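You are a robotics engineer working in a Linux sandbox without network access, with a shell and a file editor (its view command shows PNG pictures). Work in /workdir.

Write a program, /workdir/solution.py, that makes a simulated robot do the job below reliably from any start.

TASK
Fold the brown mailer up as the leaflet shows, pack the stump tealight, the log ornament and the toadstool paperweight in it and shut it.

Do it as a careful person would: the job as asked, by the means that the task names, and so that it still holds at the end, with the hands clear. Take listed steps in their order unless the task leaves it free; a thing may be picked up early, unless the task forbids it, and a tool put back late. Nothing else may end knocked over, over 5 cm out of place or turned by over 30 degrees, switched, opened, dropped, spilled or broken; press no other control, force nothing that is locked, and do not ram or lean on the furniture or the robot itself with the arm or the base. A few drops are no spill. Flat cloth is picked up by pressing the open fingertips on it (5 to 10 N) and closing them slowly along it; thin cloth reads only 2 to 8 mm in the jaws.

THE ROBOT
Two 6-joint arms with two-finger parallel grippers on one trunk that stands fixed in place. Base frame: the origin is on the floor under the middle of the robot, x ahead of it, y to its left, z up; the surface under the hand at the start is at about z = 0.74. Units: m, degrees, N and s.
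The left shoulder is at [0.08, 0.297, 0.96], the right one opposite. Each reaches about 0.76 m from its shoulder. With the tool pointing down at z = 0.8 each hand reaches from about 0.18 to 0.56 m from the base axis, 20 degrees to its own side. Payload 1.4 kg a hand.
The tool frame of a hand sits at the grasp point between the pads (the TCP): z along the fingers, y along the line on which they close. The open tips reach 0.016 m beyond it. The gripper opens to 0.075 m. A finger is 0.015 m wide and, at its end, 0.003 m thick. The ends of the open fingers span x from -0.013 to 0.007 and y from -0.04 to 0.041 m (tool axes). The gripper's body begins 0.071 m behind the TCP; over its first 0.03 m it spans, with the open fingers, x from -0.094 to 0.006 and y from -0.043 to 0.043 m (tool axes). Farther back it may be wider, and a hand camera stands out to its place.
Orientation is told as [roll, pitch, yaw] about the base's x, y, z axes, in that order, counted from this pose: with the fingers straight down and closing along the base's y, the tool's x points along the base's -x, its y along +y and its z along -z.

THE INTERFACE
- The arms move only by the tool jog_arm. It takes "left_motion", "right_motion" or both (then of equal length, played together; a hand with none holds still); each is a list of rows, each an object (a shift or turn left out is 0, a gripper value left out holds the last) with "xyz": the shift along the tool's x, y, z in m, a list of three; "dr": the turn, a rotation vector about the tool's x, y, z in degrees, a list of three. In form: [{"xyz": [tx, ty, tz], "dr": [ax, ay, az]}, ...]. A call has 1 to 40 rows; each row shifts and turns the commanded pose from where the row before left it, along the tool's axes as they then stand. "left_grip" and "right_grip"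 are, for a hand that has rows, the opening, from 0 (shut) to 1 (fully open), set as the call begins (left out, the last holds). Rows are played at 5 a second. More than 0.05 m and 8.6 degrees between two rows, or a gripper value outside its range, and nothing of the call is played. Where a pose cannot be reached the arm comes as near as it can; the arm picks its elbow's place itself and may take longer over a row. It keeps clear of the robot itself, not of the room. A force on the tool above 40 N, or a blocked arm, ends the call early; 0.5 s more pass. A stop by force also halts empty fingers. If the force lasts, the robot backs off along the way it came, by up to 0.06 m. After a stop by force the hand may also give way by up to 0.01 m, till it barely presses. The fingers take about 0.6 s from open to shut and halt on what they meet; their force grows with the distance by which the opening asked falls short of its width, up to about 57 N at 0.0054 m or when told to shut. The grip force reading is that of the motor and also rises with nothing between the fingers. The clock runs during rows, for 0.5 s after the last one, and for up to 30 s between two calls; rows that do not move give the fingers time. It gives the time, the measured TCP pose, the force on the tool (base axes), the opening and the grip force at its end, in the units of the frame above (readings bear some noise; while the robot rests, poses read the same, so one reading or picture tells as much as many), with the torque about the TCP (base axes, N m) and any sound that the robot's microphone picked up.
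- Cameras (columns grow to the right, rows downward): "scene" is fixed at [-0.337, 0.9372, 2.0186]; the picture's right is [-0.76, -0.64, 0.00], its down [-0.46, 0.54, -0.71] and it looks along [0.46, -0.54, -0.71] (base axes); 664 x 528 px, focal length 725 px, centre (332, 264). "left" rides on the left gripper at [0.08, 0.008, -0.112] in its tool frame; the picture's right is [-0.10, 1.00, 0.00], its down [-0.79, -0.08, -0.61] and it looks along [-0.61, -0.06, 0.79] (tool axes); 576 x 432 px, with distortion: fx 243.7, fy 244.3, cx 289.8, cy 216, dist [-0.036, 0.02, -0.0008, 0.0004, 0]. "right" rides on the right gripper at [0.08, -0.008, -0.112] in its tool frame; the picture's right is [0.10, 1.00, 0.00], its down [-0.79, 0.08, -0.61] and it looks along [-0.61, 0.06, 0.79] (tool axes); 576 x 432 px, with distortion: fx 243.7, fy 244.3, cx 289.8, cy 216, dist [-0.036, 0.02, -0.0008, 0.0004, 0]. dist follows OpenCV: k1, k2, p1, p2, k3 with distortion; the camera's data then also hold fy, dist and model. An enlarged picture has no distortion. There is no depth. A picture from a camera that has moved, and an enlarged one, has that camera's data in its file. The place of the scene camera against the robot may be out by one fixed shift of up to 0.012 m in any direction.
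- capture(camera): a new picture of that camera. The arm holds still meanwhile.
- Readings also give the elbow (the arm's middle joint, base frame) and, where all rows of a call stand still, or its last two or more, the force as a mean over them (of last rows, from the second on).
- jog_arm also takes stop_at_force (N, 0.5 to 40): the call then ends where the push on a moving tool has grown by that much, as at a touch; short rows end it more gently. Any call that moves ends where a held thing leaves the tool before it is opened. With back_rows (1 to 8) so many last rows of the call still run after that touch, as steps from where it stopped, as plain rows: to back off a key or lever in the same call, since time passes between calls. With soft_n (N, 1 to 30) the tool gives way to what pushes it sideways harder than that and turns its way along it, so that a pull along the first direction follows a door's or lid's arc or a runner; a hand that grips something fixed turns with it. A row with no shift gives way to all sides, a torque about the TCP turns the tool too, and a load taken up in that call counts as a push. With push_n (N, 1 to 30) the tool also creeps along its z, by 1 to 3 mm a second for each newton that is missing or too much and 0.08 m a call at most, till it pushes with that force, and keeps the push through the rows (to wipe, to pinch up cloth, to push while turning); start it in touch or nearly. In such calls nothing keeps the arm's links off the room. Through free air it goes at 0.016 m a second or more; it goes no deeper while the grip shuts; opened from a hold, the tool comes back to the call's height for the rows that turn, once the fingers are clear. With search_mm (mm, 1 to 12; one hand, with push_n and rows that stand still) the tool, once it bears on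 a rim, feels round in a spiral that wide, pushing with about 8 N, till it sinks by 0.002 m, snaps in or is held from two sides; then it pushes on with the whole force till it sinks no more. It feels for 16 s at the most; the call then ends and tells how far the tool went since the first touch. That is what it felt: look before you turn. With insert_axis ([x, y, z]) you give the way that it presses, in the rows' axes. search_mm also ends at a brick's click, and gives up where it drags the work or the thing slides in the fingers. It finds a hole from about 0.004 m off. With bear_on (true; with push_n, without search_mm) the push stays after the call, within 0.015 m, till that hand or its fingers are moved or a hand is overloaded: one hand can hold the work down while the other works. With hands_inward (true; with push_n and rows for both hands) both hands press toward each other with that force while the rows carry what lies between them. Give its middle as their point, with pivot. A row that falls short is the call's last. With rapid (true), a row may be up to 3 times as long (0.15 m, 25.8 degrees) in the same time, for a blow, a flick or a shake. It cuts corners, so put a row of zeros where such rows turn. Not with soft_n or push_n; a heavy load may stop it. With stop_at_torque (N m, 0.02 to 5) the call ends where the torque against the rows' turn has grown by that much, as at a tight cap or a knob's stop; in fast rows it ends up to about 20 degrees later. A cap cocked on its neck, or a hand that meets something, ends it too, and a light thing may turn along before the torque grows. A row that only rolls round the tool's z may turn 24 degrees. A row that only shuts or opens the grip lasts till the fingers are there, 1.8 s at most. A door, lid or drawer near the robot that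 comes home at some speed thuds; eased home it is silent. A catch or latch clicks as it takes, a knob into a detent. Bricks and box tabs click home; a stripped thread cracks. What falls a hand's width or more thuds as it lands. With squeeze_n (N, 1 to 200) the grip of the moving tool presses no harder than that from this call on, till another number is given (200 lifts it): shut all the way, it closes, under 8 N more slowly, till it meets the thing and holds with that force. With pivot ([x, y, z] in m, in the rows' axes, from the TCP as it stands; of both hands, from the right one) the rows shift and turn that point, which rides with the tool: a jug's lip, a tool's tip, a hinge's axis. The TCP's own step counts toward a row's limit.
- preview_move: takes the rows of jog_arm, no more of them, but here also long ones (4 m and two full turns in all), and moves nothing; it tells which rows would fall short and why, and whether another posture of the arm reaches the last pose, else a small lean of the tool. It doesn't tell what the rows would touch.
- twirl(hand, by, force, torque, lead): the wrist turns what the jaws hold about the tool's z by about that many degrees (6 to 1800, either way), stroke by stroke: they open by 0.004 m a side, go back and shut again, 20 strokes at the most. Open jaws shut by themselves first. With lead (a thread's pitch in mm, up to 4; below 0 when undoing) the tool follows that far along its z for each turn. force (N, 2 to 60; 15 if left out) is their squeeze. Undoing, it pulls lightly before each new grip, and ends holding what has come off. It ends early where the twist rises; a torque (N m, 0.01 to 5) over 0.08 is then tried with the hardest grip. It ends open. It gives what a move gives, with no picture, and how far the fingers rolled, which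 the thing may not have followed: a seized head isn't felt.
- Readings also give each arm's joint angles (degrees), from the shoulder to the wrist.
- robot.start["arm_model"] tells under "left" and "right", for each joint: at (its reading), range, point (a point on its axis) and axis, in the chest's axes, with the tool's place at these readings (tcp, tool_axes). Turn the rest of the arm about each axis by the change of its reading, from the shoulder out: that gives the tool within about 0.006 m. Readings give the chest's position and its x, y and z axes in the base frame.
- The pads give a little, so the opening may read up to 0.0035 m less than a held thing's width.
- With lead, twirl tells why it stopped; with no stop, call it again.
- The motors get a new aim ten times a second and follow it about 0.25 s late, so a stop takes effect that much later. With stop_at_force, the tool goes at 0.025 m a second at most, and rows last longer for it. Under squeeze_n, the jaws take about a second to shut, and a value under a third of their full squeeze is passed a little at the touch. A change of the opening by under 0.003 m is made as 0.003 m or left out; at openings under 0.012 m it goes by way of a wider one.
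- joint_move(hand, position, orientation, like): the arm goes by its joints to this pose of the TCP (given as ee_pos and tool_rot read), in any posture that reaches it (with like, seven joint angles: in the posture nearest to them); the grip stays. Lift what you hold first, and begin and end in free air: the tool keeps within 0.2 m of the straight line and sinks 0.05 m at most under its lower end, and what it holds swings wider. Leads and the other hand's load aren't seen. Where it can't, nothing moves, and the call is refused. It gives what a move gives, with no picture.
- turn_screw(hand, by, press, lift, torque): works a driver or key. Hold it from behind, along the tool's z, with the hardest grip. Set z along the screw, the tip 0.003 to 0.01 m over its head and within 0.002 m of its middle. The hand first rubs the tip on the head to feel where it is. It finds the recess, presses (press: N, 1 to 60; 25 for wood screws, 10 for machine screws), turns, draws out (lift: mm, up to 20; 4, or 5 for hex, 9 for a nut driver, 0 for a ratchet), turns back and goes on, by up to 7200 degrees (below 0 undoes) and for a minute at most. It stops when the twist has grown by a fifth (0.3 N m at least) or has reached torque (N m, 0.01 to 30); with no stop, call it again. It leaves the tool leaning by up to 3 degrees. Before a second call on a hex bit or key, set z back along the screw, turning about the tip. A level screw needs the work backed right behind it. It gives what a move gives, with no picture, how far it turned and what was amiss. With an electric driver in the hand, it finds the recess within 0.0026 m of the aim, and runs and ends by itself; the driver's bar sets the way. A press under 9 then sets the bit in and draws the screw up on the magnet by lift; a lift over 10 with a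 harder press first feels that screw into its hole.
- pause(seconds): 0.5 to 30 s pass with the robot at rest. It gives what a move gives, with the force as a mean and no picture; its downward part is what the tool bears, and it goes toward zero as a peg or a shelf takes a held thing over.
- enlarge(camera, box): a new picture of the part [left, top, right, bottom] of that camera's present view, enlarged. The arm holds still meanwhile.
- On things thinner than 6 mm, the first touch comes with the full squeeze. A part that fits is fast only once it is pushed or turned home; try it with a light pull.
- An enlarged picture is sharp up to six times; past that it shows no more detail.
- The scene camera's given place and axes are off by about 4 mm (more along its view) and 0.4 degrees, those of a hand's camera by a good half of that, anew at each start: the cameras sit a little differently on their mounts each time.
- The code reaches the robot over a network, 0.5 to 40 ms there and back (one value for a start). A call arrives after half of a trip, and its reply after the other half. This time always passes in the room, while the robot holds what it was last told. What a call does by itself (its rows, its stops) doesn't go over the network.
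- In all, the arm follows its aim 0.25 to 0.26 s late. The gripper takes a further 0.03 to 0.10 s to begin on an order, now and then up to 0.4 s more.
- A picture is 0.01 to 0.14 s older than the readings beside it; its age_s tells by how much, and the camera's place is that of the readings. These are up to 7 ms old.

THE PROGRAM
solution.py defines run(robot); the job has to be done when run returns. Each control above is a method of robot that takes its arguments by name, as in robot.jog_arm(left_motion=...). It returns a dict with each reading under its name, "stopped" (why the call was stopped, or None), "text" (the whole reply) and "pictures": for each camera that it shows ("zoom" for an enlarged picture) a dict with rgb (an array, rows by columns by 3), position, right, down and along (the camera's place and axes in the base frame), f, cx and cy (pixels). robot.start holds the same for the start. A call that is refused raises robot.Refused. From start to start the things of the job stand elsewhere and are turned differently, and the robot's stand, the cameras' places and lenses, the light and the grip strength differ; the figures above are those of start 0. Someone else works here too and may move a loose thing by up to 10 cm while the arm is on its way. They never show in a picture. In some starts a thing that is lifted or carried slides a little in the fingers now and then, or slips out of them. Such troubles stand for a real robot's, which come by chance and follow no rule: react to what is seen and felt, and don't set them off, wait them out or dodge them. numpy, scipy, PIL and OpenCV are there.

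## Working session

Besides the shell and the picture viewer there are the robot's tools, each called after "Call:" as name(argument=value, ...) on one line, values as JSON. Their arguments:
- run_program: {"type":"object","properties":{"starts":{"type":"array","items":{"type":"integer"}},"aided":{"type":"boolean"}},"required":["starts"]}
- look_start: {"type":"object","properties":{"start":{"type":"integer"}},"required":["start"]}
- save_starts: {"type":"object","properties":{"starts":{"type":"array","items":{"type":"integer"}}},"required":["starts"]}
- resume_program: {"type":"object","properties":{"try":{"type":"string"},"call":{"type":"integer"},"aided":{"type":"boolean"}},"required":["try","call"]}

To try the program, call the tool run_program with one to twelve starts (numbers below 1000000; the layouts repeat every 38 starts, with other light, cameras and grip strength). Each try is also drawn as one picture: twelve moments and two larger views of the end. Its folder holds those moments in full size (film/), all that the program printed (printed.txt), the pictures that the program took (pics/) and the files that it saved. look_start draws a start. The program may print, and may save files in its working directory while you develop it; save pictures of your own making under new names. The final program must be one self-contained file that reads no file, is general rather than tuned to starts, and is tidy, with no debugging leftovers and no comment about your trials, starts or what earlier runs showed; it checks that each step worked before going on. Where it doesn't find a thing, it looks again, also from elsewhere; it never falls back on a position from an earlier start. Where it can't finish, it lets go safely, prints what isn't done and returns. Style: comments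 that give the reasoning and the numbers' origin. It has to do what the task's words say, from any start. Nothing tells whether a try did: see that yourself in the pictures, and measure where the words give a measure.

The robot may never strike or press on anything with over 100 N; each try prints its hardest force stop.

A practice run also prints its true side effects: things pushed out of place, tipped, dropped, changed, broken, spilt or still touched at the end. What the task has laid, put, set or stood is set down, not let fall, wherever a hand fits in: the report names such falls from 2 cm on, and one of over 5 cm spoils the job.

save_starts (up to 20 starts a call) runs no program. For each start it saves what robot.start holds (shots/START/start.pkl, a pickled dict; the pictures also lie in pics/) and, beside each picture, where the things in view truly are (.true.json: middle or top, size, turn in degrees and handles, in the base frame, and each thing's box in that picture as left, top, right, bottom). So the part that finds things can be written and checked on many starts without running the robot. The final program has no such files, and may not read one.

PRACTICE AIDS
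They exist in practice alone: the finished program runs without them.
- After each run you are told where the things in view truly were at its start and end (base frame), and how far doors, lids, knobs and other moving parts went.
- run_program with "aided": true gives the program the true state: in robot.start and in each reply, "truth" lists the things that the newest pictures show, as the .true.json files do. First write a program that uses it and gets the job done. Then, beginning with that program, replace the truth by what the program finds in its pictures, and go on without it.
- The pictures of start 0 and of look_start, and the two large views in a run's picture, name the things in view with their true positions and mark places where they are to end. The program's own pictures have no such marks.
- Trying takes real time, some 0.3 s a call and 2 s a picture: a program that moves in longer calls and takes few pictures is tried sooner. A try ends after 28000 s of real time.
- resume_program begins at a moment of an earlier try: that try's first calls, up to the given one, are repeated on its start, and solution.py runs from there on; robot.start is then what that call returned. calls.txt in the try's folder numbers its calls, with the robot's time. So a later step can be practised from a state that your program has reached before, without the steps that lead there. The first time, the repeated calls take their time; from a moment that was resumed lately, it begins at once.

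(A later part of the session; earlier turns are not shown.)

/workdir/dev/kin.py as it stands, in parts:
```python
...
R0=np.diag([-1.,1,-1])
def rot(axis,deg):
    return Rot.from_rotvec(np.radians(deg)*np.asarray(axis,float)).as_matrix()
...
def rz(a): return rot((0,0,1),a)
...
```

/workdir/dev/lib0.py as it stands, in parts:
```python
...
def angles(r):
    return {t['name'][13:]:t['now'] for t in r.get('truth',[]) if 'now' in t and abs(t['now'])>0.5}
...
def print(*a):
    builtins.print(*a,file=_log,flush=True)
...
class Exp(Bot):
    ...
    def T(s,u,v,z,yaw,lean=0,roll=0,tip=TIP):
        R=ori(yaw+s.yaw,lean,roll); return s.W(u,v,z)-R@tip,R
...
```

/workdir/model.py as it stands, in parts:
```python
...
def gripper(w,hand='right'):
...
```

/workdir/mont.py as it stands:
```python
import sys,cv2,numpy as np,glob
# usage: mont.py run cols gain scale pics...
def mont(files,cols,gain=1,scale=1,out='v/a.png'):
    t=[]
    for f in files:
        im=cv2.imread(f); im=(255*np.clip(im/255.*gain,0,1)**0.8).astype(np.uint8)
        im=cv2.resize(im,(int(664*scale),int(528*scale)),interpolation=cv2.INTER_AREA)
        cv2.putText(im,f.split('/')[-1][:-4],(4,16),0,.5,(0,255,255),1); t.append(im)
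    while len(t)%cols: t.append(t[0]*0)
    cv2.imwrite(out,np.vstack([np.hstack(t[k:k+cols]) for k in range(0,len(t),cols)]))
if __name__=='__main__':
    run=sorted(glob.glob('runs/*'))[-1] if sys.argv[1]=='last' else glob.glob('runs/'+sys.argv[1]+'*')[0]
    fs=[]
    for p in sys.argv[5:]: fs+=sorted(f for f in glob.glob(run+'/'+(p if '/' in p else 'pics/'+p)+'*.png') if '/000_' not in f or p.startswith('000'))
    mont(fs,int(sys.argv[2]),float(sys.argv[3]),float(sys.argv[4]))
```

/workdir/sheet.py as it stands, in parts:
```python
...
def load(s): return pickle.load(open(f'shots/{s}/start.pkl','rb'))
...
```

Call:
run_program(starts=[20,22,8], aided=true)

```text
start 20: the program ran to its end; ended at 86 s after 88 calls; force stops 0; side effects: none; picture: runs/010_start20/film.png
truly, at the start (base frame, m): brown mailer middle [0.405, 0.087, 0.741], turned -84.0 degrees; stump tealight middle [0.617, 0.336, 0.75], turned -89.0 degrees; brown mailer inside top [0.409, 0.088, 0.743], turned -84.0 degrees; log ornament middle [0.492, 0.313, 0.75], turned 100.0 degrees; toadstool paperweight middle [0.406, -0.281, 0.75], turned 74.0 degrees; brown mailer right front ear middle [0.336, -0.035, 0.741], turned to -0.0 degrees (shut 90.0, open 0.0); brown mailer left front ear middle [0.311, 0.191, 0.741], turned to -0.0 degrees (shut 90.0, open 0.0); brown mailer left outer wall middle [0.391, 0.21, 0.741], turned to -0.0 degrees (shut 90.0, open 0.0); brown mailer left wall top middle [0.388, 0.242, 0.741], turned to 0.0 degrees (shut 90.0, open 0.0); brown mailer left inner wall middle [0.384, 0.274, 0.741], turned to 0.0 degrees (shut 90.0, open 0.0); brown mailer front wall middle [0.322, 0.078, 0.741], turned to 0.0 degrees (shut 90.0,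 open 0.0); brown mailer right outer wall middle [0.418, -0.035, 0.741], turned to -0.0 degrees (shut 90.0, open 0.0); brown mailer right wall top middle [0.422, -0.068, 0.741], turned to 0.0 degrees (shut 90.0, open 0.0); brown mailer left back ear middle [0.474, 0.209, 0.741], turned to 0.0 degrees (shut 90.0, open 0.0); brown mailer right inner wall middle [0.425, -0.1, 0.741], turned to 0.0 degrees (shut 90.0, open 0.0); brown mailer back wall middle [0.488, 0.096, 0.741], turned to -0.0 degrees (shut 90.0, open 0.0)
truly, at the end (base frame, m): brown mailer middle [0.405, 0.087, 0.741], turned -84.0 degrees; stump tealight middle [0.617, 0.336, 0.75], turned -89.0 degrees; brown mailer inside top [0.409, 0.088, 0.743], turned -84.0 degrees; log ornament middle [0.492, 0.313, 0.75], turned 100.0 degrees; toadstool paperweight middle [0.406, -0.281, 0.75], turned 74.0 degrees; brown mailer front wall middle [0.322, 0.078, 0.741], turned to 0.0 degrees (shut 90.0, open 0.0); brown mailer left front ear middle [0.311, 0.191, 0.741], turned to -0.0 degrees (shut 90.0, open 0.0); brown mailer left outer wall middle [0.391, 0.21, 0.741], turned to -0.0 degrees (shut 90.0, open 0.0); brown mailer left wall top middle [0.388, 0.242, 0.741], turned to 0.0 degrees (shut 90.0, open 0.0); brown mailer back wall middle [0.488, 0.096, 0.741], turned to -0.0 degrees (shut 90.0, open 0.0); brown mailer right front ear middle [0.336, -0.035, 0.741], turned to -0.0 degrees (shut 90.0, open 0.0); brown mailer left back ear middle [0.474, 0.209, 0.741], turned to 0.0 degrees (shut 90.0, open 0.0); brown mailer right outer wall middle [0.418, -0.035, 0.741], turned to -0.0 degrees (shut 90.0, open 0.0); brown mailer left inner wall middle [0.384, 0.274, 0.741], turned to 0.0 degrees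 (shut 90.0, open 0.0); brown mailer right wall top middle [0.422, -0.068, 0.741], turned to 0.0 degrees (shut 90.0, open 0.0); brown mailer right back ear middle [0.499, -0.017, 0.741], turned to 0.0 degrees (shut 90.0, open 0.0)
truly, parts that move: brown mailer right front ear turns from 90 (shut) to 0 (open) degrees: -0 at the start, -0 to -0 on the way, -0 at the end; brown mailer left front ear turns from 90 (shut) to 0 (open) degrees: -0 at the start, -0 to -0 on the way, -0 at the end; brown mailer left outer wall turns from 90 (shut) to 0 (open) degrees: -0 at the start, -0 to -0 on the way, -0 at the end; brown mailer left wall top turns from 90 (shut) to 0 (open) degrees: 0 at the start, 0 to 0 on the way, 0 at the end; brown mailer left inner wall turns from 90 (shut) to 0 (open) degrees: 0 at the start, 0 to 0 on the way, 0 at the end; brown mailer front wall turns from 90 (shut) to 0 (open) degrees: 0 at the start, 0 to 0 on the way, 0 at the end; brown mailer right outer wall turns from 90 (shut) to 0 (open) degrees: -0 at the start, -0 to -0 on the way, -0 at the end; brown mailer right wall top turns from 90 (shut) to 0 (open) degrees: 0 at the start, 0 to 0 on the way, 0 at the end

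start 22: the program ran to its end; ended at 88 s after 88 calls; force stops 0; side effects: none; picture: runs/010_start22/film.png
truly, at the start (base frame, m): brown mailer middle [0.407, 0.004, 0.741], turned -101.0 degrees; stump tealight middle [0.324, 0.222, 0.75], turned 47.0 degrees; brown mailer inside top [0.411, 0.003, 0.743], turned -101.0 degrees; log ornament middle [0.447, 0.277, 0.75], turned -112.0 degrees; toadstool paperweight middle [0.598, -0.297, 0.75], turned -25.0 degrees; brown mailer left front ear middle [0.348, 0.131, 0.741], turned to -0.0 degrees (shut 90.0, open 0.0); brown mailer right front ear middle [0.304, -0.092, 0.741], turned to -0.0 degrees (shut 90.0, open 0.0); brown mailer front wall middle [0.325, 0.02, 0.741], turned to 0.0 degrees (shut 90.0, open 0.0); brown mailer left outer wall middle [0.43, 0.125, 0.741], turned to -0.0 degrees (shut 90.0, open 0.0); brown mailer left wall top middle [0.437, 0.157, 0.741], turned to 0.0 degrees (shut 90.0, open 0.0); brown mailer left inner wall middle [0.443, 0.189, 0.741], turned to 0.0 degrees (shut 90.0, open 0.0); brown mailer right outer wall middle [0.383, -0.117, 0.741], turned to -0.0 degrees (shut 90.0, open 0.0); brown mailer right wall top middle [0.377, -0.149, 0.741], turned to 0.0 degrees (shut 90.0, open 0.0); brown mailer right inner wall middle [0.371, -0.181, 0.741], turned to 0.0 degrees (shut 90.0, open 0.0); brown mailer left back ear middle [0.509, 0.1, 0.741], turned to 0.0 degrees (shut 90.0, open 0.0); brown mailer right back ear middle [0.466, -0.123, 0.741], turned to 0.0 degrees (shut 90.0, open 0.0)
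truly, at the end (base frame, m): brown mailer middle [0.407, 0.004, 0.741], turned -101.0 degrees; stump tealight middle [0.324, 0.222, 0.75], turned 47.0 degrees; brown mailer inside top [0.411, 0.003, 0.743], turned -101.0 degrees; toadstool paperweight middle [0.598, -0.297, 0.75], turned -25.0 degrees; brown mailer right outer wall middle [0.383, -0.117, 0.741], turned to -0.0 degrees (shut 90.0, open 0.0); brown mailer front wall middle [0.325, 0.02, 0.741], turned to 0.0 degrees (shut 90.0, open 0.0); brown mailer back wall middle [0.489, -0.012, 0.741], turned to -0.0 degrees (shut 90.0, open 0.0); brown mailer right front ear middle [0.304, -0.092, 0.741], turned to -0.0 degrees (shut 90.0, open 0.0); brown mailer right back ear middle [0.466, -0.123, 0.741], turned to 0.0 degrees (shut 90.0, open 0.0); brown mailer right wall top middle [0.377, -0.149, 0.741], turned to 0.0 degrees (shut 90.0, open 0.0); brown mailer right inner wall middle [0.371, -0.181, 0.741], turned to 0.0 degrees (shut 90.0, open 0.0); brown mailer left outer wall middle [0.43, 0.125, 0.741], turned to -0.0 degrees (shut 90.0, open 0.0); brown mailer left front ear middle [0.348, 0.131, 0.741], turned to -0.0 degrees (shut 90.0, open 0.0); brown mailer lid middle [0.569, -0.028, 0.741], turned to -0.0 degrees (shut 90.0, open 0.0); brown mailer left back ear middle [0.509, 0.1, 0.741], turned to 0.0 degrees (shut 90.0, open 0.0); brown mailer right lid wing middle [0.55, -0.13, 0.741], turned to 0.0 degrees (shut 90.0, open 0.0)
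truly, parts that move: brown mailer left front ear turns from 90 (shut) to 0 (open) degrees: -0 at the start, -0 to -0 on the way, -0 at the end; brown mailer right front ear turns from 90 (shut) to 0 (open) degrees: -0 at the start, -0 to -0 on the way, -0 at the end; brown mailer front wall turns from 90 (shut) to 0 (open) degrees: 0 at the start, 0 to 0 on the way, 0 at the end; brown mailer left outer wall turns from 90 (shut) to 0 (open) degrees: -0 at the start, -0 to -0 on the way, -0 at the end; brown mailer left wall top turns from 90 (shut) to 0 (open) degrees: 0 at the start, 0 to 0 on the way, 0 at the end; brown mailer left inner wall turns from 90 (shut) to 0 (open) degrees: 0 at the start, 0 to 0 on the way, 0 at the end; brown mailer right outer wall turns from 90 (shut) to 0 (open) degrees: -0 at the start, -0 to -0 on the way, -0 at the end; brown mailer right wall top turns from 90 (shut) to 0 (open) degrees: 0 at the start, 0 to 0 on the way, 0 at the end

start 8: the program ran to its end; ended at 85 s after 88 calls; force stops 0; side effects: none; picture: runs/010_start8/film.png
truly, at the start (base frame, m): brown mailer middle [0.365, 0.035, 0.741], turned -84.0 degrees; stump tealight middle [0.314, 0.386, 0.75], turned 125.0 degrees; brown mailer inside top [0.369, 0.035, 0.743], turned -84.0 degrees; log ornament middle [0.247, 0.288, 0.75], turned 57.0 degrees; toadstool paperweight middle [0.338, -0.29, 0.75], turned -94.0 degrees; brown mailer right front ear middle [0.295, -0.087, 0.741], turned to -0.0 degrees (shut 90.0, open 0.0); brown mailer front wall middle [0.282, 0.026, 0.741], turned to 0.0 degrees (shut 90.0, open 0.0); brown mailer right outer wall middle [0.377, -0.088, 0.741], turned to -0.0 degrees (shut 90.0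, open 0.0); brown mailer right wall top middle [0.381, -0.12, 0.741], turned to 0.0 degrees (shut 90.0, open 0.0); brown mailer right inner wall middle [0.384, -0.152, 0.741], turned to 0.0 degrees (shut 90.0, open 0.0); brown mailer left front ear middle [0.271, 0.139, 0.741], turned to -0.0 degrees (shut 90.0, open 0.0); brown mailer left wall top middle [0.349, 0.19, 0.741], turned to 0.0 degrees (shut 90.0, open 0.0); brown mailer left inner wall middle [0.345, 0.222, 0.741], turned to 0.0 degrees (shut 90.0, open 0.0); brown mailer left outer wall middle [0.352, 0.157, 0.741], turned to -0.0 degrees (shut 90.0, open 0.0); brown mailer right back ear middle [0.458, -0.07, 0.741], turned to 0.0 degrees (shut 90.0, open 0.0); brown mailer back wall middle [0.448, 0.043, 0.741], turned to -0.0 degrees (shut 90.0, open 0.0)
truly, at the end (base frame, m): brown mailer middle [0.365, 0.035, 0.741], turned -84.0 degrees; stump tealight middle [0.314, 0.386, 0.75], turned 125.0 degrees; brown mailer inside top [0.369, 0.035, 0.743], turned -84.0 degrees; log ornament middle [0.247, 0.288, 0.75], turned 57.0 degrees; toadstool paperweight middle [0.338, -0.29, 0.75], turned -94.0 degrees; brown mailer left back ear middle [0.435, 0.156, 0.741], turned to 0.0 degrees (shut 90.0, open 0.0); brown mailer left lid wing middle [0.519, 0.155, 0.741], turned to 0.0 degrees (shut 90.0, open 0.0); brown mailer left wall top middle [0.349, 0.19, 0.741], turned to 0.0 degrees (shut 90.0, open 0.0); brown mailer left outer wall middle [0.352, 0.157, 0.741], turned to -0.0 degrees (shut 90.0, open 0.0); brown mailer left inner wall middle [0.345, 0.222, 0.741], turned to 0.0 degrees (shut 90.0, open 0.0); brown mailer back wall middle [0.448, 0.043, 0.741], turned to -0.0 degrees (shut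 90.0, open 0.0); brown mailer lid middle [0.529, 0.052, 0.741], turned to -0.0 degrees (shut 90.0, open 0.0); brown mailer left front ear middle [0.271, 0.139, 0.741], turned to -0.0 degrees (shut 90.0, open 0.0); brown mailer tuck flap middle [0.607, 0.06, 0.741], turned to -0.0 degrees (shut 90.0, open 0.0); brown mailer front wall middle [0.282, 0.026, 0.741], turned to 0.0 degrees (shut 90.0, open 0.0); brown mailer right lid wing middle [0.541, -0.051, 0.741], turned to 0.0 degrees (shut 90.0, open 0.0)
truly, parts that move: brown mailer right front ear turns from 90 (shut) to 0 (open) degrees: -0 at the start, -0 to -0 on the way, -0 at the end; brown mailer front wall turns from 90 (shut) to 0 (open) degrees: 0 at the start, 0 to 0 on the way, 0 at the end; brown mailer right outer wall turns from 90 (shut) to 0 (open) degrees: -0 at the start, -0 to -0 on the way, -0 at the end; brown mailer right wall top turns from 90 (shut) to 0 (open) degrees: 0 at the start, 0 to 0 on the way, 0 at the end; brown mailer right inner wall turns from 90 (shut) to 0 (open) degrees: 0 at the start, 0 to 0 on the way, 0 at the end; brown mailer left front ear turns from 90 (shut) to 0 (open) degrees: -0 at the start, -0 to -0 on the way, -0 at the end; brown mailer left wall top turns from 90 (shut) to 0 (open) degrees: 0 at the start, 0 to 0 on the way, 0 at the end; brown mailer left inner wall turns from 90 (shut) to 0 (open) degrees: 0 at the start, 0 to 0 on the way, 0 at the end
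```

```bash
cd /workdir; for d in $(ls -d runs/* | tail -3); do echo $d; ls -la --time-style=full-iso $d | grep -E "film$|cal"; done; python3 mont.py 010_start22 6 1.3 .45 '00*right' '01*right' '07*left' '08*left'
```

```text
runs/010_start20
-rw-r--r--  1 agent agent 33091458 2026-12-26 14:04:28.004504553 +0000 cal.pkl
-rw-r--r--  1 agent agent     1567 1970-01-01 00:00:00.000000000 +0000 calls.txt
drwxr-xr-x  2 agent agent     4096 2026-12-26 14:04:40.028505060 +0000 film
runs/010_start22
-rw-r--r--  1 agent agent 33090269 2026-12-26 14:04:32.592504747 +0000 cal.pkl
-rw-r--r--  1 agent agent     1569 1970-01-01 00:00:00.000000000 +0000 calls.txt
drwxr-xr-x  2 agent agent     4096 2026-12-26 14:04:45.196505278 +0000 film
runs/010_start8
-rw-r--r--  1 agent agent 33090520 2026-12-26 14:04:28.480504573 +0000 cal.pkl
-rw-r--r--  1 agent agent     1569 1970-01-01 00:00:00.000000000 +0000 calls.txt
drwxr-xr-x  2 agent agent     4096 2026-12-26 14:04:40.040505061 +0000 film
```

View /workdir/v/a.png

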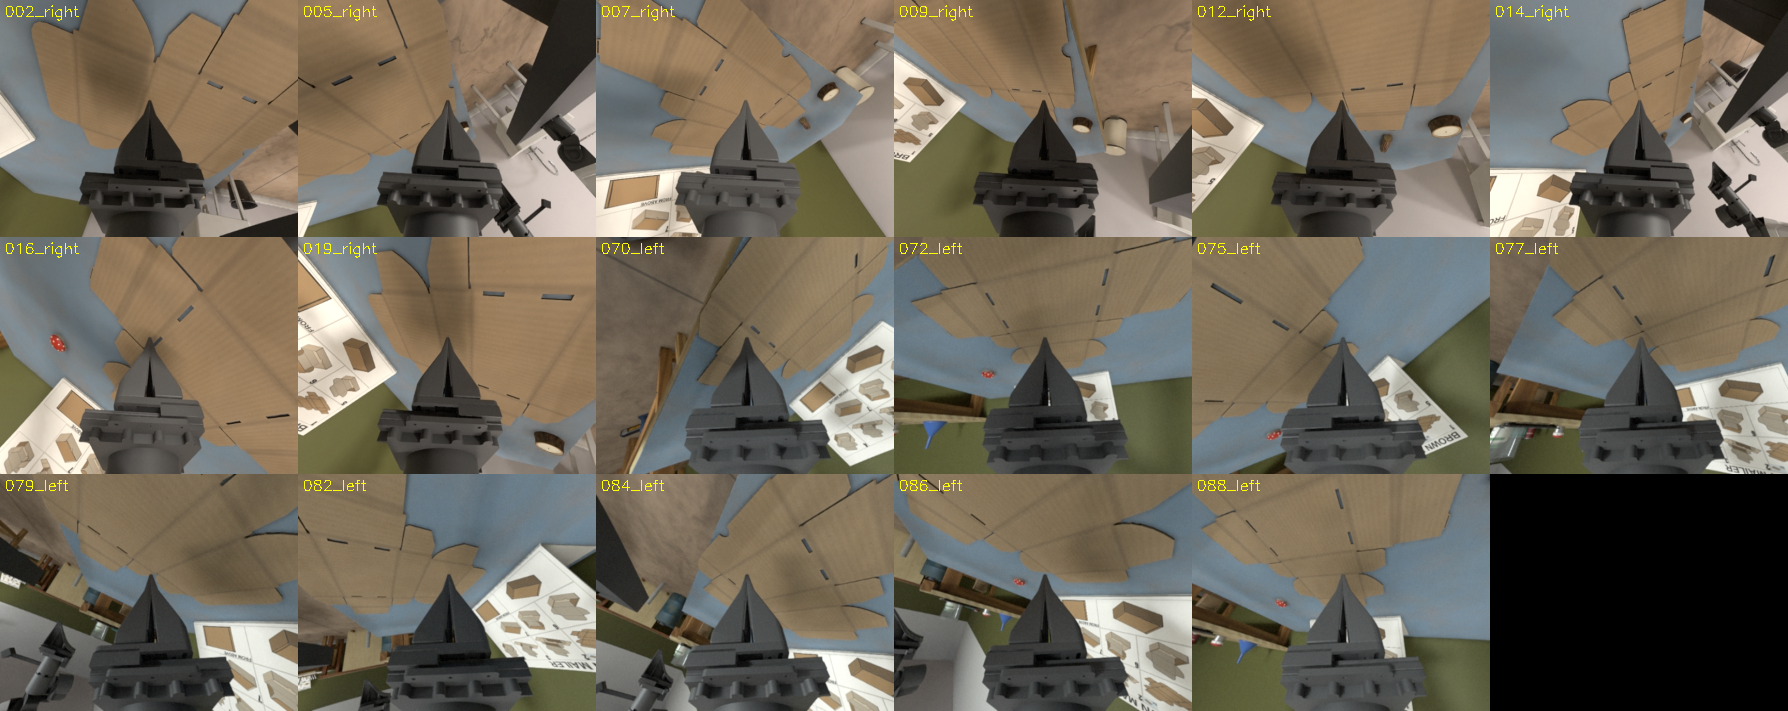

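```bash
cd /workdir
cat > dev/mailer.py <<'E'
import numpy as np, cv2
from kin import *
CARD=3.0
def _mirror(poly): return [(-u,v) for u,v in poly][::-1]
def _both(half): return half+_mirror(half)
def _panels():
    ear=[(89.8,56.5),(137,56.5),(141,60.5),(141,95.5),(116,110.5),(89.8,110.5)]
    wing=[(82.2,116),(90,116),(98,119.5),(106,125),(119,139),(133,160),(133,194),(82.2,211)]
    inner=[(159,-51.5),(217.5,-48.8),(217.5,48.8),(159,51.5)]
    P={'base':(None,None,None,[(-93.3,-54),(93.3,-54),(93.3,54),(-93.3,54)]),
       'front':('base',(0,-54),(-1,0),_both([(3.5,-103.5),(8,-107),(10,-113),(91.3,-113),(91.3,-54)])),
       'back':('base',(0,54),(1,0),_both([(91.3,54),(91.3,113)])),
       'lid':('back',(0,113),(1,0),_both([(82.5,113),(82.5,218)])),
       'tuck':('lid',(0,218),(1,0),_both([(78,218),(78,249),(76.3,257.4),(71.6,264.6),(64.4,269.3),(56,271)]))}
    for n,s in(('R',1),('L',-1)):
        def side(poly,flip=1): return [(s*u,flip*v) for u,v in poly][::s*flip]
        ax=(0,-s)
        P['fear'+n]=('front',(s*89.8,0),ax,side(ear,-1))
        P['bear'+n]=('back',(s*89.8,0),ax,side(ear))
        P['wing'+n]=('lid',(s*82.2,0),ax,side(wing))
        P['outer'+n]=('base',(s*93.3,0),ax,side([(93.3,-55.3),(152.3,-55.3),(152.3,55.3),(93.3,55.3)]))
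        P['top'+n]=('outer'+n,(s*152.3,0),ax,side([(152.3,-52),(159,-51.5),(159,51.5),(152.3,52)]))
        P['inner'+n]=('top'+n,(s*159,0),ax,side(inner))
    return {k:(a,b,c,np.array(d,float)) for k,(a,b,c,d) in P.items()}
PANELS=_panels()
SLOTS=[np.array([(u-2.2,v-11),(u-2.2,v+11),(u+2.2,v+11),(u+2.2,v-11)]) for u in(-87.3,87.3) for v in(-28.5,28.5)]
def frames(angles):
    """per panel (R,t): flat coords (u,v,h above mid-plane) -> mailer frame (z above table)"""
    F={}
    for k,(parent,piv,ax,_) in PANELS.items():
        if parent is None: F[k]=(np.eye(3),np.array([0,0,CARD/2])); continue
        R,t=F[parent]; Q=rot((*ax,0),angles.get(k,0)); c=np.array([*piv,0.])
        F[k]=(R@Q,R@(c-Q@c)+t)
    return F
def inside(poly,pts):
    a=poly[None]; b=np.roll(poly,-1,0)[None]; x=pts[:,:1]; y=pts[:,1:2]
    with np.errstate(divide='ignore',invalid='ignore'):
        hit=((a[...,1]>y)!=(b[...,1]>y))&(x<a[...,0]+(y-a[...,1])*(b[...,0]-a[...,0])/(b[...,1]-a[...,1]))
    return hit.sum(1)%2==1
def rim(poly,step):
    pts,tan=[],[]
    for a,b in zip(poly,np.roll(poly,-1,0)):
        L=np.linalg.norm(b-a); n=max(1,int(round(L/step)))
        for i in range(n): pts.append(a+(b-a)*(i+.5)/n); tan.append((b-a)/L)
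    return np.array(pts),np.array(tan)
def _edges():
    E={}
    for k,(_,_,_,poly) in PANELS.items():
        p,t=rim(poly,4.); n=t@[[0,-1],[1,0]]
        free=~np.any([inside(q[3],p+n*.6) for q in PANELS.values()],0)
        if k.startswith('inner'): free&=~((abs(p[:,0])>217)&(abs(abs(p[:,1])-29)<12))
        if k=='base':
            for s in SLOTS:
                a,b=rim(s,4.); p=np.r_[p,a]; n=np.r_[n,b@[[0,-1],[1,0]]]; free=np.r_[free,np.ones(len(a),bool)]
        E[k]=(p,n,free)
    return E
EDGES=_edges()
E
cat > fit0.py <<'E'
import sys;sys.path.insert(0,'dev')
from mailer import *
import pickle,model
from scipy.ndimage import map_coordinates,gaussian_filter1d
np.set_printoptions(precision=2,suppress=True,linewidth=200)
def proj(pic,d):
    x=d[...,0]/d[...,2];y=d[...,1]/d[...,2]
    if 'dist' in pic:
        k1,k2,p1,p2,k3=pic['dist']; r2=np.minimum(x*x+y*y,4); g=1+k1*r2+k2*r2*r2
        x,y=x*g+2*p1*x*y+p2*(r2+2*x*x), y*g+p1*(r2+2*y*y)+2*p2*x*y
    return np.stack([pic['f']*x+pic['cx'],pic.get('fy',pic['f'])*y+pic['cy']],-1)
P=np.concatenate([e[0][e[2]] for e in EDGES.values()]);N=np.concatenate([e[1][e[2]] for e in EDGES.values()])
P=np.c_[P,np.full(len(P),3.)];N=np.c_[N,np.zeros(len(N))]
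def mpose(tr):
    d={t['name'][13:]:t for t in tr}; m=d['']; yaw=m['yaw']; c=np.array(m['centre'][:2])*1000
    ref={'front wall':(0,-53.9),'back wall':(0,54),'lid':(0,113),'right inner wall':(159.05,0),'left inner wall':(-159.05,0),'right wall top':(152.3,0),'left wall top':(-152.3,0),'right outer wall':(93.3,0),'left outer wall':(-93.3,0),'tuck flap':(0,217.8)}
    ref.update({a+b+' ear':(89.8*s,84.2*t) for a,s in(('right',1),('left',-1)) for b,t in((' front',-1),(' back',1))})
    A=np.array([ref[k] for k in ref if k in d]);B=np.array([d[k]['pivot'][:2] for k in ref if k in d])*1000
    a=A-A.mean(0);b=B-B.mean(0); yaw=np.degrees(np.arctan2((a[:,0]*b[:,1]-a[:,1]*b[:,0]).sum(),(a*b).sum()))
    c=B.mean(0)-rz(yaw)[:2,:2]@A.mean(0)
    return rz(yaw),np.r_[c,740.]
def fit(pic,Rc,c,mask):
    """Rc,c camera in mailer frame"""
    im=pic['rgb'].astype(np.float32); f=im[...,0]-im[...,2]; H,W=f.shape
    lr=np.log((im[...,0]+4)/(im[...,2]+4)); lr=cv2.GaussianBlur(lr,(0,0),1.5)
    g=np.median(lr[mask>0]); cls=np.clip((lr-g)/.2,-1,1); cls[mask>0]=0
    def look(Rc,c,Q):
        d=(Q-c)@Rc; uv=proj(pic,d); ok=(d[:,2]>20)&(uv[:,0]>3)&(uv[:,0]<W-4)&(uv[:,1]>3)&(uv[:,1]<H-4)
        return uv,ok
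    best=(-1e9,)
    for a in np.arange(-9,9.1,1.5):
      for b in np.arange(-9,9.1,1.5):
        for r in (-4,0,4):
            R=Rc@Rot.from_rotvec([a,b,r],degrees=True).as_matrix(); s=0
            for sg in(1,-1):
                uv,ok=look(R,c,P[::3]-sg*N[::3]*7); s+=sg*cls[uv[ok,1].astype(int),uv[ok,0].astype(int)].sum()
            if s>best[0]: best=(s,R)
    Rc=best[1]
    for rng in (24,16,16,10,10,6,6,4,3,3,3):
        fb=cv2.GaussianBlur(f,(0,0),max(.7,rng/10))
        uv,ok=look(Rc,c,P); T=np.cross(N,[0,0,1.]); t=look(Rc,c,P+T*.5)[0]-uv; n=look(Rc,c,P+N*.5)[0]-uv
        t/=np.linalg.norm(t,axis=1)[:,None]; m=t@[[0,-1],[1,0]]; m*=np.sign((m*n).sum(1))[:,None]
        ok[ok]&=mask[uv[ok,1].astype(int),uv[ok,0].astype(int)]==0
        s=np.arange(-rng,rng+.1,.5); S=uv[ok,None]+m[ok,None]*s[None,:,None]
        pr=sum(map_coordinates(fb,[S[...,1]+t[ok,None,1]*k,S[...,0]+t[ok,None,0]*k],order=1,mode='nearest') for k in(-1.5,0,1.5))/3
        gr=-gaussian_filter1d(pr,1.2,axis=1,order=1)*2
        i=np.argmax(gr*np.exp(-.5*(s/rng)**2),1).clip(1,len(s)-2); k=np.arange(len(i))
        for _ in range(2): i=(i+np.sign(gr[k,i+1]-gr[k,i-1]).astype(int)*(np.maximum(gr[k,i+1],gr[k,i-1])>gr[k,i])).clip(1,len(s)-2)
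        a,b,cc=gr[k,i-1],gr[k,i],gr[k,i+1]; off=s[i]+.5*np.clip(.5*(a-cc)/np.minimum(a-2*b+cc,-1e-6),-1,1)
        w=np.clip(b/np.percentile(b,70),0,1)**2
        J=np.stack([((look(Rc@Rot.from_rotvec(e[3:],degrees=True).as_matrix(),c+e[:3],P[ok])[0]-uv[ok])*m[ok]).sum(1)/.01 for e in np.eye(6)*.01],1)
        x=np.zeros(6)
        for _ in range(6):
            r=off-J@x; ww=w/(1+(r/max(.6,rng/6))**2)**2
            Hh=J.T@(J*ww[:,None]); x=np.linalg.solve(Hh+np.eye(6)*.05,J.T@(ww*off))
        Rc=Rc@Rot.from_rotvec(x[3:],degrees=True).as_matrix(); c=c+x[:3]
    r=off-J@x
    return Rc,c,Hh,dict(uv=uv[ok],m=m[ok],r=r,w=ww,idx=np.where(ok)[0],scale=(n[ok]*m[ok]).sum(1)*2)
if __name__=='__main__':
  out={}
  for s in (20,22,8):
    D=pickle.load(open(f'runs/010_start{s}/cal.pkl','rb'))
    tr={}
    for d in D: tr.update({t['name']:t for t in d['r']['truth']})
    M,mc=mpose(tr.values()); ims=[]; out[s]=[]
    for d in D:
        pic=d['pic'];h=d['h'];r=d['r']
        R=Rot.from_euler('xyz',r[h+'_tool_rot'],degrees=True).as_matrix()@R0; p=np.array(r[h+'_ee_pos'])*1000
        Rc=np.stack([pic['right'],pic['down'],pic['along']],1); U,_,V=np.linalg.svd(Rc); Rc=U@V; c=pic['position']*1000
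        mask=np.zeros(pic['rgb'].shape[:2],np.uint8)
        for g in model.gripper(0,h)[:6]:
            dd=(g@R.T+p-c)@Rc; dd[:,2]=np.maximum(dd[:,2],10); cv2.fillConvexPoly(mask,cv2.convexHull(proj(pic,dd).astype(np.int32)),1)
        mask=cv2.dilate(mask,np.ones((17,17)))
        R2,c2,Hh,o=fit(pic,M.T@Rc,M.T@(c-mc),mask)
        good=o['w']>.2
        Rt=M@R2@Rc.T@R; pt=M@R2@Rc.T@(p-c)+M@c2+mc
        print(s,h[0],good.sum(),len(good),'rms %.2f'%np.sqrt(np.mean(o['r'][good]**2)),'dp',pt-p,'dr',Rot.from_matrix(Rt@R.T).as_rotvec(degrees=True),'sd',np.sqrt(np.diag(np.linalg.inv(Hh+np.eye(6)*1e-3)))[:3].max().round(2)) if s==22 else 0
        out[s].append(dict(h=h,p=p,R=R,c=c,Rc=Rc,ct=M@c2+mc,Rct=M@R2,H=Hh,M=M,o=o,cmd=d['cmd']))
        im=pic['rgb'][:,:,::-1].copy()
        for uv,w in zip(o['uv'],o['w']): cv2.circle(im,tuple(np.round(uv).astype(int).tolist()),2,(0,255,0) if w>.2 else (0,0,255),-1)
        ims.append(cv2.resize(im,None,fx=.45,fy=.45,interpolation=cv2.INTER_AREA))
    if s==22: cv2.imwrite('v/a.png',np.vstack([np.hstack(ims[k:k+7]) for k in range(0,42,7)]))
  pickle.dump(out,open('fits.pkl','wb'))
E
time python3 fit0.py
```

```text
22 r 181 292 rms 0.21 dp [-2.05  0.33  4.34] dr [-0.32 -1.1   1.42] sd 0.29
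22 r 144 255 rms 0.19 dp [ 0.89 -3.97  0.99] dr [ 0.31 -1.73  1.12] sd 0.97
22 r 279 424 rms 0.27 dp [-3.44 -1.56  4.36] dr [-0.36 -1.37  1.32] sd 0.37
22 r 178 260 rms 0.16 dp [-3.47 -0.92  3.47] dr [-0.63 -1.02  1.11] sd 1.38
22 r 171 221 rms 0.21 dp [-3.18 -0.28  2.59] dr [-0.38 -1.17  1.31] sd 1.31
22 r 257 428 rms 0.24 dp [ 1.23 -3.73  2.09] dr [-0.03 -1.91  1.32] sd 0.47
22 r 171 232 rms 0.25 dp [-0.59  2.29  2.96] dr [ 0.16 -0.68  1.13] sd 0.38
22 r 157 273 rms 0.21 dp [-4.21  0.45  3.68] dr [-0.43 -0.82  1.4 ] sd 0.43
22 r 132 223 rms 0.21 dp [ 2.28 -0.63  4.13] dr [ 0.21 -1.44  1.55] sd 0.57
22 r 199 315 rms 0.22 dp [-1.6  -0.91  5.09] dr [-0.14 -0.63  1.23] sd 0.35
22 r 161 230 rms 0.17 dp [-2.68  1.66  1.83] dr [-0.46 -0.64  1.17] sd 0.68
22 r 112 154 rms 0.18 dp [-2.65 -1.94  1.27] dr [-0.32 -1.59  1.22] sd 1.72
22 r 228 345 rms 0.21 dp [-5.21  0.63  3.04] dr [-0.46 -0.56  1.22] sd 0.67
22 r 149 215 rms 0.18 dp [-4.77  1.66  3.11] dr [-0.78 -0.65  1.33] sd 1.35
22 r 186 349 rms 0.18 dp [-1.12 -3.61  4.48] dr [-0.24 -1.51  1.33] sd 0.55
22 r 163 237 rms 0.19 dp [-2.9  -0.95  2.81] dr [-0.57 -0.98  0.98] sd 1.36
22 r 207 363 rms 0.19 dp [ 0.6  -3.49  1.37] dr [ 0.02 -1.9   1.17] sd 0.35
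22 r 170 248 rms 0.25 dp [-2.46  0.23  4.61] dr [-0.4  -0.27  1.09] sd 0.51
22 r 239 348 rms 0.24 dp [-2.11 -1.18  3.65] dr [-0.46 -1.02  1.09] sd 0.47
22 r 226 339 rms 0.24 dp [-4.18  0.44  4.02] dr [-0.66 -1.35  1.23] sd 0.49
22 r 224 315 rms 0.23 dp [-2.32 -1.04  3.83] dr [-0.27 -1.04  1.11] sd 0.45
22 r 181 259 rms 0.24 dp [-3.67  1.25  1.75] dr [-0.56 -0.54  0.91] sd 0.71
22 l 239 432 rms 0.18 dp [ -2.24 -12.96  13.55] dr [-4.68 -4.84 -0.78] sd 0.59
22 l 167 248 rms 0.21 dp [ -4.13 -18.23  -2.71] dr [-5.71 -0.93 -0.15] sd 0.69
22 l 133 226 rms 0.20 dp [ -3.31 -16.09   6.08] dr [-6.11 -3.11  0.12] sd 1.75
22 l 216 392 rms 0.25 dp [ -2.99 -15.91  -2.57] dr [-5.78 -2.79 -0.04] sd 0.31
22 l 197 326 rms 0.22 dp [ 0.   -8.95  9.1 ] dr [-5.02 -4.44 -0.81] sd 0.66
22 l 140 223 rms 0.15 dp [ -1.34 -14.19   5.58] dr [-5.75 -2.94 -0.36] sd 1.16
22 l 153 241 rms 0.19 dp [ -4.21 -13.84  13.45] dr [-4.63 -3.4  -1.6 ] sd 1.4
22 l 217 359 rms 0.20 dp [ -6.87 -18.53  -9.51] dr [-5.38  0.9   0.58] sd 0.55
22 l 258 410 rms 0.22 dp [ -1.27 -15.72   4.56] dr [-5.26 -1.68 -0.64] sd 0.51
22 l 133 229 rms 0.24 dp [ -0.53 -10.32  -0.17] dr [-5.06 -2.61 -0.75] sd 0.73
22 l 211 306 rms 0.19 dp [ -1.55 -17.     3.84] dr [-5.41 -1.59 -0.64] sd 0.51
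22 l 160 288 rms 0.20 dp [  0.23 -10.39   5.87] dr [-5.38 -4.26 -0.01] sd 0.62
22 l 216 404 rms 0.22 dp [ 0.06 -9.45  6.54] dr [-4.52 -4.71 -0.69] sd 0.63
22 l 198 365 rms 0.25 dp [  0.15 -14.47   3.67] dr [-5.53 -3.6   0.05] sd 0.46
22 l 182 291 rms 0.22 dp [-0.09 -7.72 12.1 ] dr [-4.66 -4.33 -1.29] sd 0.65
22 l 243 370 rms 0.22 dp [  1.84 -10.91   6.41] dr [-4.79 -3.97 -0.74] sd 0.5
22 l 272 473 rms 0.23 dp [ 3.36 -8.39  5.29] dr [-4.41 -5.25 -0.17] sd 0.54
22 l 206 333 rms 0.17 dp [ 3.91 -7.77  4.13] dr [-4.95 -4.06 -0.29] sd 0.56
22 l 278 463 rms 0.25 dp [ -6.79 -18.09  -7.2 ] dr [-5.71  0.36  0.67] sd 0.66
22 l 155 262 rms 0.18 dp [ -1.95 -13.19  -3.83] dr [-5.67 -1.25  0.15] sd 0.51
22 l 195 287 rms 0.20 dp [ -1.59 -15.41  -2.73] dr [-5.36 -0.78 -0.  ] sd 0.5
22 l 173 256 rms 0.19 dp [ -2.93 -15.26  -0.79] dr [-4.96 -0.33 -0.66] sd 0.82
real	0m11.788s
user	0m11.619s
sys	0m0.296s
```

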